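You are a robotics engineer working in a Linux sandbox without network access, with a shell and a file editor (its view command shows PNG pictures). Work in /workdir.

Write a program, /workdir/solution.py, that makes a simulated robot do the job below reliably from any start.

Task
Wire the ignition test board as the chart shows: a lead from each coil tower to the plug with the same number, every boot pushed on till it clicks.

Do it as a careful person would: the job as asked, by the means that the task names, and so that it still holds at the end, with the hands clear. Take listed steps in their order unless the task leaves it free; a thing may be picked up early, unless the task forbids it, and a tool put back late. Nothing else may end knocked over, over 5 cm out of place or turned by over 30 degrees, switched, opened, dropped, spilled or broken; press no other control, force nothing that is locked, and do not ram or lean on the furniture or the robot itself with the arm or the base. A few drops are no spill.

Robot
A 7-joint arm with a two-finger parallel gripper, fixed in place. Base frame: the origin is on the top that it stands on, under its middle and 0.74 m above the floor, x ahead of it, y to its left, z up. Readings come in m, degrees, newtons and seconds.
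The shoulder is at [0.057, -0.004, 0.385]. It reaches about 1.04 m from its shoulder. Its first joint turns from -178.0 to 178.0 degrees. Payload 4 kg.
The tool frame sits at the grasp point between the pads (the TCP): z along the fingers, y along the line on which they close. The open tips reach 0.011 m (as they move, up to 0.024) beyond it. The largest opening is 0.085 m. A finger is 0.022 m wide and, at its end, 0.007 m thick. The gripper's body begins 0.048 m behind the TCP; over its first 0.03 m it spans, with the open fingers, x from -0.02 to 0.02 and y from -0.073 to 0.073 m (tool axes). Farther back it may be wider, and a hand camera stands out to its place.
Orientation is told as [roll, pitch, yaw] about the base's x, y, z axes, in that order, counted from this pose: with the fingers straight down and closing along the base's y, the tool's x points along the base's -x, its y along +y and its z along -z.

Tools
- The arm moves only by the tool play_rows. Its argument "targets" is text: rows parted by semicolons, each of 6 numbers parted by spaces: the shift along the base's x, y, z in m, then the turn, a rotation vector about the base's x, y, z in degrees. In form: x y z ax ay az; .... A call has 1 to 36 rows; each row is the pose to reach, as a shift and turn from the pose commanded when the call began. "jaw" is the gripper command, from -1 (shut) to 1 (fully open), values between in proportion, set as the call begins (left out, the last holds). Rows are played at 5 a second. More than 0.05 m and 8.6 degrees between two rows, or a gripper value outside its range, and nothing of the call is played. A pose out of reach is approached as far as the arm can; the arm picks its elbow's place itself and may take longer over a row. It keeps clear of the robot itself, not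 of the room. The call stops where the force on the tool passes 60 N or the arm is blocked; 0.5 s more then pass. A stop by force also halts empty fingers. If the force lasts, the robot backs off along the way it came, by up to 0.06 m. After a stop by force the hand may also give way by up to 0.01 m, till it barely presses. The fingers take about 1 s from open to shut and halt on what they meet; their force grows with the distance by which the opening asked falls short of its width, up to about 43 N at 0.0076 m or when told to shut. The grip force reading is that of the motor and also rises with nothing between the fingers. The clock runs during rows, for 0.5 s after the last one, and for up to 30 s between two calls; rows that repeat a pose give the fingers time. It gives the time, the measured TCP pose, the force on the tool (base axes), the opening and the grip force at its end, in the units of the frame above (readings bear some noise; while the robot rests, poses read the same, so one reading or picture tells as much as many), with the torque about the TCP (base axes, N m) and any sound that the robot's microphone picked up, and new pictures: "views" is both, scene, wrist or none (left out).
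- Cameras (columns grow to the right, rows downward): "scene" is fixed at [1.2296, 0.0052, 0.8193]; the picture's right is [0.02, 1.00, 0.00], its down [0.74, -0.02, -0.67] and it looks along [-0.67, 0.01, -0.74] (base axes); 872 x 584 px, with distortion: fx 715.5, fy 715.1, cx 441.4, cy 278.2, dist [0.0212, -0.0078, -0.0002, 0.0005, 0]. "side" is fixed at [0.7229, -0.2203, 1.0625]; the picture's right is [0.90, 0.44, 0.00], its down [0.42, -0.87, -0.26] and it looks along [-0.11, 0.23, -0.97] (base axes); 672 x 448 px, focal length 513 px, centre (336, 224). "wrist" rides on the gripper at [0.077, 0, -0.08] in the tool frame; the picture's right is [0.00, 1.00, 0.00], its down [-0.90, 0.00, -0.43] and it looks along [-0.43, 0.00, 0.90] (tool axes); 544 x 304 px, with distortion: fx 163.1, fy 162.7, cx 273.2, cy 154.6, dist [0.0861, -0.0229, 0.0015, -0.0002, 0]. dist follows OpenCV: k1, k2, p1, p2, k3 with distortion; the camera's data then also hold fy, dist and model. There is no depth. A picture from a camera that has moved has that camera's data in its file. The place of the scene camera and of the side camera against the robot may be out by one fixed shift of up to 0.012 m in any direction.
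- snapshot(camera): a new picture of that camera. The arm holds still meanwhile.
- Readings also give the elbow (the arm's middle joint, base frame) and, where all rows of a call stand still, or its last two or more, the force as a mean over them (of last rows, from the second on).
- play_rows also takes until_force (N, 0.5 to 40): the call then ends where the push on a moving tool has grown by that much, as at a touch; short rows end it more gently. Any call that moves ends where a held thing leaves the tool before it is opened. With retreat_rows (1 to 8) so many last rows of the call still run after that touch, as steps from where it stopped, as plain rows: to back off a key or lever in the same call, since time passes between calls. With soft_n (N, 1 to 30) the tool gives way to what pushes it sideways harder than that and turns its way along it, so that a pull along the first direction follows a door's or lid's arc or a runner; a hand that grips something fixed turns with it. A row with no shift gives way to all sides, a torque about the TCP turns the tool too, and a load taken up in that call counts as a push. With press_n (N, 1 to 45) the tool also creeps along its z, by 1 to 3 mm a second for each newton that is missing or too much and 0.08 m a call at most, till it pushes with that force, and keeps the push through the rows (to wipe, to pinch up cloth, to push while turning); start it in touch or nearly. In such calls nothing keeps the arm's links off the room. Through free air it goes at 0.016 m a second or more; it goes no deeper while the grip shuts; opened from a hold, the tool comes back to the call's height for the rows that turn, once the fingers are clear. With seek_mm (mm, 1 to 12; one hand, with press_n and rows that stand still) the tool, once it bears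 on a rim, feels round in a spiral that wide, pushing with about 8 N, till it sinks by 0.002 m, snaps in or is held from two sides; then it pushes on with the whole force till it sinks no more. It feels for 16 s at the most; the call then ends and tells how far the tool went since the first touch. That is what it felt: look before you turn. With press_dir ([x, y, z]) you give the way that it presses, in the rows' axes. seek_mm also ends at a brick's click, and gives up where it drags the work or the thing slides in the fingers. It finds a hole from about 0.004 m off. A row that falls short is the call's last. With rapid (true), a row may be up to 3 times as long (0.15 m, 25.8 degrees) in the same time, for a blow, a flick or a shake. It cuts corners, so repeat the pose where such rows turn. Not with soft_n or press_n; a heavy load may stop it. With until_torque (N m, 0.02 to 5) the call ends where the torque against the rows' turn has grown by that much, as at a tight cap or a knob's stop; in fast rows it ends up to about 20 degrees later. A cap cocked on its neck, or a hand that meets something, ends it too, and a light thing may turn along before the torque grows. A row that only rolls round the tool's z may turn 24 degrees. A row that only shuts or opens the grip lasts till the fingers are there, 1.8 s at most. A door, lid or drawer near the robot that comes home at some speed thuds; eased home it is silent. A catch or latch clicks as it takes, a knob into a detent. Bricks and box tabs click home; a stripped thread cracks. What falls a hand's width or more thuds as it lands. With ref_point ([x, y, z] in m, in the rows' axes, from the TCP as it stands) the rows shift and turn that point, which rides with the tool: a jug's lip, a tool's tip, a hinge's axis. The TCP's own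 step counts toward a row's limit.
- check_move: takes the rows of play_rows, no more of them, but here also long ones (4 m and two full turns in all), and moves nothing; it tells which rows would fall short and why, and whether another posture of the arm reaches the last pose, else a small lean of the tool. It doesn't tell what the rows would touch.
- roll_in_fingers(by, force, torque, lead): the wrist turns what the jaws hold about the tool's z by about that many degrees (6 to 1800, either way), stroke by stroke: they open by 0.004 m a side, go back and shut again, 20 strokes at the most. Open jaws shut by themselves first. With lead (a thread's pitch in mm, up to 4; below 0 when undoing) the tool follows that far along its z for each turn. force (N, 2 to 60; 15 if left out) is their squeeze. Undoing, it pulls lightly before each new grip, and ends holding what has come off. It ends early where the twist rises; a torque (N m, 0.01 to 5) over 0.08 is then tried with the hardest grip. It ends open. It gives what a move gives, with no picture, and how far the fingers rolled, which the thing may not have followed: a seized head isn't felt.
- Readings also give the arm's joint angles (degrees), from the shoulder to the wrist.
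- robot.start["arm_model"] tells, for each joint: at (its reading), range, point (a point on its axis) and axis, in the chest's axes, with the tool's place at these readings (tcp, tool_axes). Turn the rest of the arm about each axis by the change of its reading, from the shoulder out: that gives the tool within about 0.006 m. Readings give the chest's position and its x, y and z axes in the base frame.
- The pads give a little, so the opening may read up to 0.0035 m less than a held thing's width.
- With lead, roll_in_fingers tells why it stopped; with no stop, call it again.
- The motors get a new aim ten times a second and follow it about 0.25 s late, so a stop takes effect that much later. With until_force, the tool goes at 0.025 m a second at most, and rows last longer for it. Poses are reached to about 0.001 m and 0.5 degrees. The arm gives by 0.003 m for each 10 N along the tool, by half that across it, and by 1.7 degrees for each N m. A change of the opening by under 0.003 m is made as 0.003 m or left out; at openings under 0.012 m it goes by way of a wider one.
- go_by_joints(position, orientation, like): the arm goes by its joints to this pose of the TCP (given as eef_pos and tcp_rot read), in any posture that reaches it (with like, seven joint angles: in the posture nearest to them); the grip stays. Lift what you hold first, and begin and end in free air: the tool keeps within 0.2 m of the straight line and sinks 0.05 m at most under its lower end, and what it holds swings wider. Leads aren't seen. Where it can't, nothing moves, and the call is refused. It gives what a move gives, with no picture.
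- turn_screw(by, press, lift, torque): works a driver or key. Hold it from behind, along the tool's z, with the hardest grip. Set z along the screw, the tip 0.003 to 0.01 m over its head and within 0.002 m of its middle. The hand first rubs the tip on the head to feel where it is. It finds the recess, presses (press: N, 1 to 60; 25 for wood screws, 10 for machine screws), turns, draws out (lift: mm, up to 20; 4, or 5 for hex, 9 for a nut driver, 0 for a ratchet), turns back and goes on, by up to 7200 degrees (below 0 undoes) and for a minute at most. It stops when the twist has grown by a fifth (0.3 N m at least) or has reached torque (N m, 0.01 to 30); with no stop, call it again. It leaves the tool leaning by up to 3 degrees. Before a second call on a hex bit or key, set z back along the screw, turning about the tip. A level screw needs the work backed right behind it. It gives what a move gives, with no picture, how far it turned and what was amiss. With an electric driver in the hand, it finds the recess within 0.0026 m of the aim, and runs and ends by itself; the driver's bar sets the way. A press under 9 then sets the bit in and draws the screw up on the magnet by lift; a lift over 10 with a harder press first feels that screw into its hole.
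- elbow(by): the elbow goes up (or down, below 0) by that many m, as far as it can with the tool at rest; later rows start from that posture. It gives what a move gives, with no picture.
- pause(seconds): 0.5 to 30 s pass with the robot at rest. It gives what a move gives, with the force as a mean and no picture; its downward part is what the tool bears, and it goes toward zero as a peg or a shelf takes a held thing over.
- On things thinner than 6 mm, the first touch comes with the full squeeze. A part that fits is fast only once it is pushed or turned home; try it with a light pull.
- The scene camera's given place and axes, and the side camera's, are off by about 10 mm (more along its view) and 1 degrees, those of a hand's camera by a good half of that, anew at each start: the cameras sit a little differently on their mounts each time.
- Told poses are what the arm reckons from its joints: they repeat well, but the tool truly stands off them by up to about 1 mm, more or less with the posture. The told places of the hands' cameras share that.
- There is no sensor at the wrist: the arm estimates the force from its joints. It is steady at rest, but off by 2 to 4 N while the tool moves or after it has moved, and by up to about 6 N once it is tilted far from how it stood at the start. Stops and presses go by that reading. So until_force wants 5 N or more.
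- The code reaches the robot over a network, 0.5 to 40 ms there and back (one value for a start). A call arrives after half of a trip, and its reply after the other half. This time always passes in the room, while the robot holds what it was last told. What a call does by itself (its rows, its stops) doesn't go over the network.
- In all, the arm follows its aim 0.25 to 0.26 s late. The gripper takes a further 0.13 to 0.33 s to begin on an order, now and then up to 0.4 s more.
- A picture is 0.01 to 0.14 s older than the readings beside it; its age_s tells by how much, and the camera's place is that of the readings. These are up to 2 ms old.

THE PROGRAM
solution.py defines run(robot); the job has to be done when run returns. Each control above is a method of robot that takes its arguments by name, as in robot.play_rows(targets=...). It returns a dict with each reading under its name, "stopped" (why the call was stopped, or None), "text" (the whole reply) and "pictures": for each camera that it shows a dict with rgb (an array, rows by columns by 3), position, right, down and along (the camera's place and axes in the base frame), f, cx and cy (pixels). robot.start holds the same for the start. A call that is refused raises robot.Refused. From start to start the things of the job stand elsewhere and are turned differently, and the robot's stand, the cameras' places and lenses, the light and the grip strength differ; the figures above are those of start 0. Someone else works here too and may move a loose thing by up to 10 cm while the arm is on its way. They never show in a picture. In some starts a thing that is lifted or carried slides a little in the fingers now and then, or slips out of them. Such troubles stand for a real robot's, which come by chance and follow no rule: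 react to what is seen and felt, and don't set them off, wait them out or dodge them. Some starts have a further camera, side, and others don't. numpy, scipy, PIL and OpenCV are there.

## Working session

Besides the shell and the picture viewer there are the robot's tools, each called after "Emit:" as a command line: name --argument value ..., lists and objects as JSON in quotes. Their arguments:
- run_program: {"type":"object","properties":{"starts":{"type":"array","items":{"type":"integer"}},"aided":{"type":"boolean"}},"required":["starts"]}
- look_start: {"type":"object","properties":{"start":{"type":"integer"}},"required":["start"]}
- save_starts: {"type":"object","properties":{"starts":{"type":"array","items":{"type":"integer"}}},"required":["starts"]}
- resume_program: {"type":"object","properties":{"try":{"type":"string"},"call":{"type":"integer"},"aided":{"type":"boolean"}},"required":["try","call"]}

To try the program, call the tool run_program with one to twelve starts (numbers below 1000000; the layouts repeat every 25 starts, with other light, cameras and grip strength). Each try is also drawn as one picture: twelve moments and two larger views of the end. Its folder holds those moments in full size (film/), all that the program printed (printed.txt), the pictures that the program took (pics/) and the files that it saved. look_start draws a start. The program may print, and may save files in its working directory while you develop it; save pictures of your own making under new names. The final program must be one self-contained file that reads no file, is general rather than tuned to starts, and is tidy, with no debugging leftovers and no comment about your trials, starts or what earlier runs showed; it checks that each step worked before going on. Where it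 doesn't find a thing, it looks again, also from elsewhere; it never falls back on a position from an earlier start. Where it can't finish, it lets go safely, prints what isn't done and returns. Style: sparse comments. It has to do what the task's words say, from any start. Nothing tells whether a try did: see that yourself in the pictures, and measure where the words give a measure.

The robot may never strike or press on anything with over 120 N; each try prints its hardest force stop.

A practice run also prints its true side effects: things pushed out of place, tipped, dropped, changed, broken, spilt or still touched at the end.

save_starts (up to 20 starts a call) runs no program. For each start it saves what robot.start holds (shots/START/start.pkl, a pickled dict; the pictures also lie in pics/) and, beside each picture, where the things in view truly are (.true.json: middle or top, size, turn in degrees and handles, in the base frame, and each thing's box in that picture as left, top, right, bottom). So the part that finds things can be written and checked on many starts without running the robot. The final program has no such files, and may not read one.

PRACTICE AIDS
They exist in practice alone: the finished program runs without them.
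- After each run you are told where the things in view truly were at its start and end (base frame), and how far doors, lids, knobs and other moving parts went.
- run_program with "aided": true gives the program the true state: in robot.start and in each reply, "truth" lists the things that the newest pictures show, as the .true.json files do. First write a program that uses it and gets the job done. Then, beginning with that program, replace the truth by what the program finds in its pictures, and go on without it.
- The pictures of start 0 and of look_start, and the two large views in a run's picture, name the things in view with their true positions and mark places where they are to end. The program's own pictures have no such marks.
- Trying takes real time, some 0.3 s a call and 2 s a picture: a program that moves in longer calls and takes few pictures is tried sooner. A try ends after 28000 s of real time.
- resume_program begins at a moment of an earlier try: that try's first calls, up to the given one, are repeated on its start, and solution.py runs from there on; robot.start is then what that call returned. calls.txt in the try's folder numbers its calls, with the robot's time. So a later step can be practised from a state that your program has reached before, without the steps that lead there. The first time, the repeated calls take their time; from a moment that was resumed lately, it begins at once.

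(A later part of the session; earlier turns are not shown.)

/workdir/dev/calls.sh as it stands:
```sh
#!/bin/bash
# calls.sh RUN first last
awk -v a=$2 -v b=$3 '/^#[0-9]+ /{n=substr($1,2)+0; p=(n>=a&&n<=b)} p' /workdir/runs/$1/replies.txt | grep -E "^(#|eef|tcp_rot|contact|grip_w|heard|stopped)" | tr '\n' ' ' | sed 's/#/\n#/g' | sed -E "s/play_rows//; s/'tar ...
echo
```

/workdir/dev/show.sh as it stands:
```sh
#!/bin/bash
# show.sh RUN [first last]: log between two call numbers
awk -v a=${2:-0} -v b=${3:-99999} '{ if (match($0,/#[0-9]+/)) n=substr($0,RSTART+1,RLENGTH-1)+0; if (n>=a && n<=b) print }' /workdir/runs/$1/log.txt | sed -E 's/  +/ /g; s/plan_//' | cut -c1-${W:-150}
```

```bash
cd /workdir && W=135 dev/show.sh 031_start57 440 500; dev/calls.sh 031_start57 521 530;  W=135 dev/show.sh 031_start35 520 700; dev/calls.sh 031_start35 631 640; W=135 dev/show.sh 031_start32 500 790 | grep -v "^ L"; dev/calls.sh 031_start32 562 570
```

```text
 L18 #440 t914 n5: b[-40 13 1]11P g[-33 12 1]8P
 fetch g[-33 12 1] 3.9 at [-32 -11 3] mid[-11 8 54] to[21 -16 4] way-83
 L19 #500 t1018 n6: b[13 7 2]11P g[10 4 3]8P
START 3 #500 t1018 sb0 mv1

#521  {6,'jaw': -1.0} [0.4503,0.0436,0.0265] [0.1,29.1,5.3] F[2.4,0.0,0.4] w0.0059 
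#522  {5} [0.4515,0.0441,0.0981] [0.1,28.6,5.7] F[0.7,-1.5,-0.5] w0.0059 
#523  {12} [0.3966,-0.0052,0.3413] [7.2,19.5,-8.7] F[2.4,0.1,-1.1] w0.0059 
#524 go_by_joints  [0.3975,-0.0051,0.3413] [6.7,19.8,-8.8] F[0.3,0.6,-0.1] w0.0059 
#525 go_by_joints  [0.3972,-0.0054,0.3412] [6.7,19.8,-8.8] F[0.6,-0.6,-0.9] w0.0059 
#526  {13} [0.2996,-0.0988,0.2469] [0.4,6.6,-47.7] F[-0.5,-1.2,0.9] w0.0059 
#527  {13} [0.4659,0.0545,0.0324] [-2.1,6.7,-48.6] F[-12.3,-15.8,2.2] w0.0062 
#528  {13} [0.2941,-0.1026,0.2512] [0.1,6.7,-47.6] F[-0.3,0.4,-0.1] w0.0059 
#529  {12} [0.3959,-0.0085,0.3414] [7.0,19.3,-9.4] F[0.9,0.4,-1.1] w0.0059 
#530  {12} [0.4502,0.0444,0.0967] [-0.1,28.8,5.9] F[1.5,-1.1,1.4] w0.0059 

 way cost 7.6 [-7 7 14]->[-1 11 35] #521 t1113
 way cost 7.8 [-7 7 14]->[4 13 35] #521 t1113
 way cost 6.7 [-7 7 14]->[0 -5 37] #521 t1113
 way cost 4.0 [-7 7 14]->[17 7 41] #521 t1113
 L21 #538 t1204 n6: b[14 17 4]8S
FINISH black 3 #538 t1204 sb0 mv0
 L22 #553 t1235 n4: b[14 17 4]10S
 fitting b[14 17 4] inf
 shift g[-3 3 8] 7.4 at [10 13 23] mid[13 9 29] to[17 5 18] way-51
 L23 #591 t1330 n6: b[16 8 3]8S
 L24 #606 t1358 n6: b[16 8 3]8S
FINISH black 3 #606 t1358 sb0 mv1
 L25 #620 t1387 n4: b[17 8 3]10S
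 fitting b[17 8 3] 1.5 at [16 8 4] (0.5) h-80 dip45 mid[18 0 37]
 ! #636 play seek row 3: it sank and bears again, or is held from [3 -14 9] [ 0 -1 1] 0.0181
 push FAILED #637 t1429
 put_back #641 t1438 w0.0181 at [15 8 11]
 L26 #663 t1485 n6: b[16 8 3]10
 L27 #681 t1514 n6: b[16 7 3]9S
FINISH black 3 #681 t1514 sb1 mv1
 L28 #699 t1544 n4: b[16 8 3]10S
 fitting b[16 8 3] 1.1 at [17 7 4] (0.7) h-80 dip52 mid[20 -1 32]

#631  {15} [0.4026,-0.0744,0.37] [-25.4,-22.6,-100.1] F[-1.3,-1.2,-1.1] w0.0127 
#632  {14} [0.5542,-0.1024,0.1496] [0.1,-44.8,-126.2] F[-0.8,-1.4,-1.9] w0.0164 
#633  {1,'views': 'both'} [0.5543,-0.1021,0.1496] [0.0,-44.8,-126.2] F[-0.6,-1.2,-1.7] w0.0181 
#634  {1} [0.5535,-0.1024,0.16] [0.1,-42.9,-126.2] F[-1.0,-1.7,-0.1] w0.0181 
#635  {5,uf12} [0.5539,-0.1032,0.1398] [-0.1,-42.0,-125.6] F[-0.8,-0.4,0.3] w0.0181 
#636  {3,seek} [0.5674,-0.093,0.0854] [1.0,-42.1,-126.2] F[0.0,-1.3,1.4] w0.0181 stopped in row 3: it sank and bears again,or is h
#637  {15} [0.5677,-0.0935,0.1586] [1.0,-42.0,-126.2] F[0.3,-1.6,-1.0] w0.0181 
#638  {1,'views': 'both'} [0.5677,-0.0935,0.1584] [1.0,-42.0,-126.2] F[0.2,-1.6,-1.2] w0.0181 
#639  {11} [0.442,-0.0579,0.3705] [-17.9,-34.9,-108.8] F[-0.1,-2.8,-1.4] w0.0181 
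#640  {11} [0.2821,-0.0902,0.3668] [-17.1,11.5,-83.6] F[1.5,-1.0,-2.0] w0.0181 

START 3 #533 t1100 sb0 mv1
 fitting g[12 5 3] 6.7 at [13 3 4] (5.8) h122 dip52 s17 spot[22 10 0] fl0.0
 push FAILED #568 t1183
 put_back #575 t1198 w0.0211 at [13 3 11]
START 3 #622 t1296 sb1 mv1
 fitting g[13 5 2] 1.9 at [13 4 4] (1.2) h122 dip45 s29 spot[22 10 0] fl0.1
FINISH black 3 #691 t1443 sb0 mv0
 fitting b[3 8 4] 13.0 at [2 9 5] (0.7) h-81 dip45 mid[13 -2 37]
 shift g[-3 3 8] 3.3 at [6 9 22] mid[4 15 31] to[15 8 17] way-43
 take FAILED #720 t1512 w0.0229
FINISH black 3 #749 t1566 sb1 mv0
 fitting b[3 8 4] 11.1 at [2 9 6] (2.8) h-57 dip45 mid[10 5 37]
 ! #784 play seek row 3: it sank and bears again, or is held from [3 -13 11] [2 1 5] 0.018
 ! #786 play uf25 row 10: F changed by as much as was asked; the c snap [4 -13 10] [ 3 -2 4] 0.018

#562  {10} [0.3707,-0.2078,0.26] [-0.2,-38.3,78.0] F[0.9,0.6,-2.2] w0.0143 
#563  {9} [0.4875,-0.2744,0.1547] [0.3,-38.0,77.7] F[0.2,2.1,0.8] w0.0143 
#564  {1,'views': 'both'} [0.4874,-0.2745,0.1547] [0.3,-38.0,77.7] F[0.2,1.8,0.8] w0.0143 
#565  {1} [0.4877,-0.273,0.1486] [-0.4,-35.5,78.4] F[1.3,0.2,-0.4] w0.0143 
#566  {4,uf12} [0.4886,-0.273,0.1289] [0.1,-35.3,78.2] F[-0.5,-0.5,-1.1] w0.0208 
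#567  {3,seek} [0.4827,-0.2759,0.1255] [-0.6,-35.1,81.4] F[5.3,-3.6,5.6] w0.0211 
#568  {5} [0.4792,-0.2728,0.1432] [0.4,-35.3,81.1] F[1.1,0.9,-2.7] w0.0211 
#569  {1,'views': 'both'} [0.4793,-0.2727,0.1434] [0.4,-35.3,81.0] F[1.1,0.8,-2.6] w0.0211 
#570  {12} [0.3513,-0.1909,0.3146] [-0.2,-37.9,78.4] F[2.0,-0.7,-3.3] w0.0211 
```

```bash
cd /workdir && ls && wc -l src/*.py && cat build.sh
```

```text
bak
build.sh
dev
pics
runs
shots
solution.py
src
start0
view
  157 src/1_geom.py
  242 src/2_arm.py
  174 src/3_board.py
  254 src/4_leads.py
  321 src/5_world.py
  412 src/6_plan.py
  371 src/7_job.py
 1931 total
#!/bin/bash
cd /workdir
: > solution.py
first=1
for f in src/*.py "$@"; do
  [ $first = 1 ] || printf '\n\n' >> solution.py
  first=0
  cat $f >> solution.py
done
python3 -c "import ast;ast.parse(open('solution.py').read())"
```

```bash
cd /workdir && cat src/7_job.py
```

```text
OVER_BOARD = (-0.17, 0.17, -0.17, 0.08, 0.33)
AROUND_COIL = [(0.22, 0.08), (0.2, -0.12), (0, 0.1), (0, -0.17), (-0.16, -0.02)]
HELD_WIDTH = {"grey": (0.012, 0.025), "black": (0.01, 0.022), "cable": (0.0012, 0.009)}
SAFE_TUG = 7.0


class Job:
    def __init__(self, robot):
        self.arm = Arm(robot)
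        self.kin = self.arm.kin
        self.random = np.random.default_rng(1)
        self.world = self.error = None
        self.seats = {}
        self.setbacks = self.moves = self.jolts = 0
        # After letting go: the force limits for the next few trips, and the way by which the hand came in.
        self.tugs, self.way_out = [], None

    def noise(self):
        """A random cost that makes each new attempt differ from the last."""
        return self.random.random() * min(0.6 * self.setbacks, 2.5)

    def travel(self, goals):
        """Takes the empty hand to the first of some postures that has an easy way, else to the easiest."""
        arm, best = self.arm, (np.inf, None)
        for goal in goals:
            best = cheapest([best, free_way(self.world, arm, goal)])
            if best[0] < 1.5:
                break
        guard = {"until_force": self.tugs[0]} if self.tugs else {}
        if best[1] is not None and arm.run(self.world, best[1], 0.045, 8.0, **guard):
            self.tugs, self.way_out = self.tugs[1:], None
            return True
        if guard or best[1] is None:
            self.get_free()
        return False

    def get_free(self):
        """Gets a cramped or caught hand out: the way it came in, or else by a short move in some other direction."""
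        arm, way, self.way_out = self.arm, self.way_out, None
        guard = {"until_force": self.tugs[0] if self.tugs else 12}
        if way is None:
            way = nearby_way(self.world, arm, self.random)
            self.tugs = [min(1.08 * tug, 30) for tug in self.tugs]
        else:
            arm.move(self.kin.forward(way[0])[0] + 0.01 * UP, None, 0.005, **guard)
        if way is not None:
            arm.follow(self.world, np.vstack([arm.q, way[1:]]), **guard)

    def pictures(self, centre, radius, distance, facing=UP, rolled=0.0, keep_out=None):
        """Yields hand camera pictures of a patch of the bench, each from another side."""
        arm, earlier = self.arm, []
        for _ in range(14):
            goals = viewpoints(self.world, arm, self.random, (centre, radius, distance, facing), earlier, rolled, keep_out)
            if self.travel(itertools.islice(goals, 0, 16, 4)):
                if arm.opening < FULL_OPENING - 0.004:
                    arm.set_opening(FULL_OPENING)
                earlier.append(View(arm.snapshot("wrist")))
                yield earlier[-1].picture

    def sights(self, count, *patch, **options):
        pictures = itertools.islice(self.pictures(*patch, **options), count)
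        return [Sight(p, self.error, self.world.board) for p in pictures]

    def look(self, count, *patch, **options):
        sights = self.sights(count, *patch, **options)
        if len(sights) < 3:
            return
        seated = self.world.seated
        for key, boot in list(seated.items()) if self.arm.jolts > self.jolts else ():
            if boot.looks_off(sights) and boot.looks_off(self.sights(5, boot.middle, 0.03, 0.2)):
                del seated[key]
        self.world.update(sights)

    def survey(self, *sides):
        """Looks over the robot's side of the board (1), the board itself (0) or its far side (-1)."""
        board, near = self.world.board, self.world.near
        for side in sides:
            if side:
                self.look(6, board.to_base([0, -0.07, 0]) + 0.32 * side * near, 0.16, 0.27)
            else:
                self.look(6, board.to_base([0, -0.05, 0.13]), 0.15, 0.27, keep_out=OVER_BOARD)
                self.jolts = self.arm.jolts

    def look_closer(self, boot, count, *patch):
        """The same boot after a closer look; None where it is no longer there."""
        self.look(count, *patch)
        same = [b for b in self.world.loose if b.kind == boot.kind and norm(b.middle - boot.middle) < 0.02]
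        return same[0] if same else None

    def rough_boards(self):
        """Yields where the board seems to be, looking for it from several places."""
        arm, under = self.arm, self.arm.position * [1, 1, 0]
        for share, height in ((1, 0.37), (0.75, 0.5), (1, 0.56)):
            arm.move(share * under + height * UP, jaw=1.0)
            yield from filter(None, (find_board(View(arm.snapshot(camera))) for camera in ("scene", "wrist")))

    def measure_board(self):
        """Finds the board's place and the hand camera's error; returns the pictures that it took."""
        for rough in self.rough_boards():
            self.world, pictures = World(rough, self.kin.shoulder), []
            for picture in self.pictures(rough.to_base([0.03, -0.03, 0.05]), 0.11, 0.21, UP, 2.5):
                pictures.append(picture)
                result = len(pictures) >= 6 and calibrate(pictures, rough)
                if result:
                    self.error, self.world.board = result
                    return pictures
        raise Unfinished("the board was not found")

    def read_board(self, pictures):
        """Reads the numbers of the towers and plugs, from more pictures where these leave a doubt."""
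        board = self.world.board
        for _ in range(4):
            views = [View(p, self.error) for p in pictures]
            towers, tower_margin = read_numbers(views, board, TOWERS * [1.97, 1, 0] + [0, 0.001, 0.05], True)
            plugs, plug_margin = read_numbers(views, board, PLUGS * [1, 0, 0] + [0, -0.1415, 0.03], False)
            if min(tower_margin, plug_margin) > 0.5:
                break
            pictures += itertools.islice(self.pictures(board.to_base([0, -0.06, 0.04]), 0.1, 0.16), 3)
        else:
            raise Unfinished("the numbers on the board could not be read")
        for kind, numbers, tips in (("grey", towers, TOWERS), ("black", plugs, PLUGS)):
            for number, tip in zip(numbers, tips):
                self.seats[kind, number] = board.to_base(tip) - SEAT_DEPTH[kind] * UP

    def measure_chart(self):
        board, sights = self.world.board, []
        for picture in self.pictures(board.to_base([0, 0.15, 0.1]), 0.14, 0.32, board.R @ unit([0, -1, 1.2])):
            sights.append(Sight(picture, self.error, board))
            chart, quality = find_chart(sights[-3:], board) if len(sights) > 1 else (None, 0)
            if quality > 0.55 - 0.02 * len(sights):
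                self.world.chart = chart
                return

    def holds(self, kind):
        return HELD_WIDTH[kind][0] < self.arm.opening < HELD_WIDTH[kind][1]

    def take(self, grasp, kind, boot):
        """Grasps a boot or its cable, unless it has been moved."""
        arm, position, R = self.arm, grasp.position, grasp.R
        arm.set_opening(grasp.opening)
        if not self.travel([grasp.approach]):
            return False
        sights = 6 * [Sight(arm.snapshot("wrist"), self.error, self.world.board, arm.opening)]
        if kind != "cable" and boot.shown(sights) > 3 and boot.evidence(sights) < 0.3:
            return False
        arm.move(position - 0.02 * R[:, 2], R, 0.015)
        arm.move(position + (0.0015 if kind == "cable" else 0) * R[:, 2], R, 0.005, until_force=12)
        arm.set_opening(0)
        if self.holds(kind):
            return True
        self.let_go(grasp.opening)
        return False

    def carry(self, plan, kind, boot):
        """Takes a boot or its cable along a planned way; what doesn't get there is put back."""
        arm, grasp = self.arm, plan.grasp
        guard = {"until_force": SAFE_TUG + 1} if boot in self.world.seated.values() else {}
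        if not self.take(grasp, kind, boot):
            return False
        self.world = self.world.lifted(boot)
        if (arm.move(grasp.position + LIFT * UP, grasp.R, 0.015, **guard) and self.holds(kind)
                and arm.run(self.world, plan.way, **guard) and self.holds(kind)):
            return True
        self.put_back(grasp, kind)
        return False

    def put_back(self, grasp, kind):
        arm = self.arm
        if self.holds(kind):
            there = norm(arm.position - grasp.position) < LIFT + 0.03
            arm.move(grasp.position + 0.003 * UP if there else arm.position * [1, 1, 0], None, 0.005, until_force=10)
        self.let_go(grasp.opening)

    def let_go(self, opening, way_in=None):
        """Opens the fingers and draws them straight back, as far as there is room."""
        arm = self.arm
        arm.move(arm.position, arm.R)
        arm.set_opening(opening)
        start, R = arm.position, arm.R
        for back in (RETREAT, 0.1, APPROACH):
            stations = start - np.linspace(APPROACH, back, 3)[:, None] * R[:, 2]
            if along(self.world, self.kin, arm.q, stations, R, hand_spheres(opening), 0.012)[1] < 1.5:
                break
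        self.tugs = [SAFE_TUG]
        if way_in is not None:
            way = np.vstack([arm.q, way_in[::-1]])
            self.way_out = way[np.logical_and.accumulate(norm(self.kin.forward(way)[0] - start) < 0.25)]
        arm.move(stations[-1], R, 0.005, until_force=SAFE_TUG)
        if arm.stopped and way_in is not None:
            self.get_free()

    def push_on(self, grip, seat, yaw):
        """Feels for the socket and pushes the boot on, righting it where it jams; True once it has clicked."""
        arm, clicks, depth = self.arm, self.arm.clicks, SEAT_DEPTH[grip.kind]
        position, R = grip.upright(seat, yaw)
        held, forward, lean = seat + grip.lever * UP, level(R[:, 2]), 0.0
        for _ in range(2):
            # The hand gives way under the push, so it starts a little steeper.
            start, leaned = steeper(*steeper(position, R, lean, held), 2.5, seat)
            start = start + (depth + 0.006) * UP
            arm.move(start + 0.02 * UP, leaned, 0.015)
            if not self.holds(grip.kind):
                break
            arm.move(start, leaned, 0.005, until_force=12)
            arm.stand(3, press_n=26, press_dir=[0, 0, -1], seek_mm=7)
            # A boot that has turned in the fingers is on its socket, but not where it was reckoned to be.
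            mouth = arm.position + arm.R @ grip.mouth
            lean = np.clip(-0.75 * np.degrees((mouth - seat) @ forward / grip.lever), -14, 14)
            entered = -0.004 < (mouth - seat)[2] < depth - 0.002
            for extra in (0, 5, -5) if entered else ():
                if arm.clicks == clicks:
                    home, leaned = steeper(*steeper(position, R, lean, held), extra, seat)
                    arm.move(home * [1, 1, 0] + arm.position[2] * UP, leaned, 0.002, 2.0)
                    arm.move(home - 0.012 * UP, leaned, 0.003, until_force=25)
            if arm.clicks > clicks:
                return True
            arm.move(arm.position * [1, 1, 0] + (start[2] + 0.02) * UP, None, 0.005)
            if not entered:
                break
        return False

    def fit(self, boot, key, plan, anchor):
        """Takes a boot to its tower or plug and pushes it on."""
        seat, choice = self.seats[key], plan.choice
        done = self.carry(plan, boot.kind, boot)
        if done and not self.push_on(choice.grip, seat, choice.yaw):
            self.arm.follow(self.world, plan.way[::-1])
            self.put_back(plan.grasp, boot.kind)
            done = False
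        if not done:
            self.survey(1, 0)
            return False
        self.world.seated[key] = Boot(boot.kind, seat, -UP)
        self.let_go(2 * boot.radius + 0.012, plan.way)
        other_end = anchor
        if anchor is None:
            other_end = plan.spot
            self.tugs += 5 * [SAFE_TUG + 3]
        self.world.expect_arch(self.world.seated[key].tail, other_end)
        self.look(6, (seat + other_end) / 2 * [1, 1, 0] + 0.13 * UP, 0.15, 0.27, keep_out=OVER_BOARD)
        return True

    def lay(self, plan, boot):
        """Moves a lead by its cable."""
        laid = plan is not NO_PLAN and self.carry(plan, "cable", boot)
        if laid:
            self.moves += 1
            self.let_go(0.025)
        return laid

    def fetch(self, boots, curl):
        """Lays one of these leads on the robot's side, curling the given way."""
        world = self.world
        boot = min(boots, key=lambda b: 3 * world.covered(b) + 3 * (b not in world.partner) + (b.kind == "black")
                   + 3 * norm(b.middle - world.board.origin) + self.noise())
        side = -1 if world.is_far(boot) else 1
        boot = self.look_closer(boot, 5, world.lines[boot].mean(0), 0.12, 0.19)
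        plan = plan_fetch(self.world, self.kin, boot, curl, self.noise) if boot else NO_PLAN
        if plan.cost > 12 + 4 * self.moves + 2 * self.setbacks:
            dragged = boot is not None and self.lay(plan_drag(self.world, self.kin, boot, self.noise), boot)
            self.survey(side)
            return dragged
        if not self.lay(plan, boot):
            self.survey(side)
            return False
        self.look(6, plan.spot, 0.15, 0.26)
        if not any(b.kind == "grey" and norm(b.middle - plan.spot) < 0.25 for b in self.world.loose):
            self.survey(1)
        return True

    def start_lead(self, number):
        """Fits the grey boot of the lead that lies best, or else lays a lead where and how it is needed."""
        world, seat = self.world, self.seats["grey", number]
        near = [b for b in world.loose if not world.is_far(b)]
        ideal, curl = best_curl(world, self.kin, seat)
        if not near:
            self.survey(*((-1,) if self.setbacks < 2 else (1, 0, -1)))
            return bool(self.world.loose) and self.fetch(self.world.loose, curl)
        options = [(choice.cost + 3 * world.covered(boot), boot) for boot in near if boot.kind == "grey"
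                   for choice in fitting_choices(world, self.kin, boot, seat, None, self.noise)[:1]]
        cost, boot = cheapest(options, (np.inf, None))
        bearable = ideal + 5 + 3 * (len(near) > 2) + 3 * self.moves + self.setbacks
        if cost < bearable:
            boot = self.look_closer(boot, 4, boot.middle, 0.06, 0.17)
            if boot is None:
                self.survey(1)
                return False
            plan = plan_fitting(self.world, self.kin, boot, seat, None, self.noise)
            if plan.cost < bearable + 5:
                return self.fit(boot, ("grey", number), plan, None)
        near = [b for b in self.world.loose if not world.is_far(b)]
        return bool(near) and self.fetch(near, curl)

    def free_end(self, fixed):
        """The loose boot that belongs to a fitted one."""
        world = self.world
        if world.partner.get(fixed) in world.loose:
            return world.partner[fixed]
        spare = [b for b in world.loose if b.kind != fixed.kind and b not in world.partner
                 and norm(b.tail - fixed.tail) < TETHER and world.lines[b][:, 2].max() > 0.1]
        return spare[0] if len(spare) == 1 else None

    def find_free_end(self, fixed):
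        """Looks closely at that boot; where it is missing, under the end of the cable and then round the coil."""
        world, boot = self.world, self.free_end(fixed)
        if boot:
            self.look(4, boot.middle, 0.06, 0.17)
        around = [world.board.origin + x * world.near + y * world.back for x, y in AROUND_COIL]
        for attempt in range(len(around) + 1):
            if fixed not in world.seated.values():
                return None
            if self.free_end(fixed):
                break
            end = world.lines[fixed][-1] * [1, 1, 0]
            around.sort(key=lambda spot: norm(spot - end))
            self.look(6, (around.pop(0) if attempt else end) + 0.06 * UP, 0.12, 0.22)
        return self.free_end(fixed)

    def finish_lead(self, fixed, key):
        """Fits the other boot of a half fitted lead, or else moves it to where it can be taken."""
        boot = self.find_free_end(fixed)
        if fixed not in self.world.seated.values():
            return False
        if boot:
            plan = plan_fitting(self.world, self.kin, boot, self.seats[key], fixed.tail, self.noise)
            if plan.cost < 12 + 3 * self.moves + 2 * self.setbacks:
                return self.fit(boot, key, plan, fixed.tail)
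        shifted = self.lay(plan_shift(self.world, self.kin, fixed, self.noise), fixed)
        self.survey(0, 1)
        return shifted

    def open_numbers(self):
        """The leads still to do, by their plugs from the far side on; but the most hemmed in tower is not left to last."""
        near, back = self.world.near, self.world.back
        order = sorted(DIGITS, key=lambda n: self.seats["black", n] @ near)
        if order[-1] == max(DIGITS, key=lambda n: self.seats["grey", n] @ (near - back)):
            order[-2:] = order[:-3:-1]
        return [n for n in order if any((kind, n) not in self.world.seated for kind in OTHER)]

    def next_step(self):
        seated, numbers = self.world.seated, self.open_numbers()
        begun = [(kind, n) for kind, n in seated if n in numbers]
        if not begun:
            return self.start_lead(numbers[0])
        kind, number = begun[self.setbacks // 2 % len(begun)]
        return self.finish_lead(seated[kind, number], (OTHER[kind], number))

    def wire(self):
        self.read_board(self.measure_board())
        self.measure_chart()
        self.survey(1)
        for _ in range(45):
            count = len(self.world.seated)
            self.setbacks += not self.next_step()
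            if len(self.world.seated) > count:
                self.setbacks = self.moves = 0
            if self.arm.jolts > self.jolts and self.world.seated:
                self.survey(0)
            if not self.open_numbers() or self.setbacks + self.moves > 10:
                break
        if self.open_numbers():
            raise Unfinished(f"leads {sorted(self.open_numbers())} are not wired")


def run(robot):
    job = Job(robot)
    try:
        job.wire()
        print("All four leads are on and have clicked.")
    except Unfinished as reason:
        print(f"Not done: {reason}.")
```

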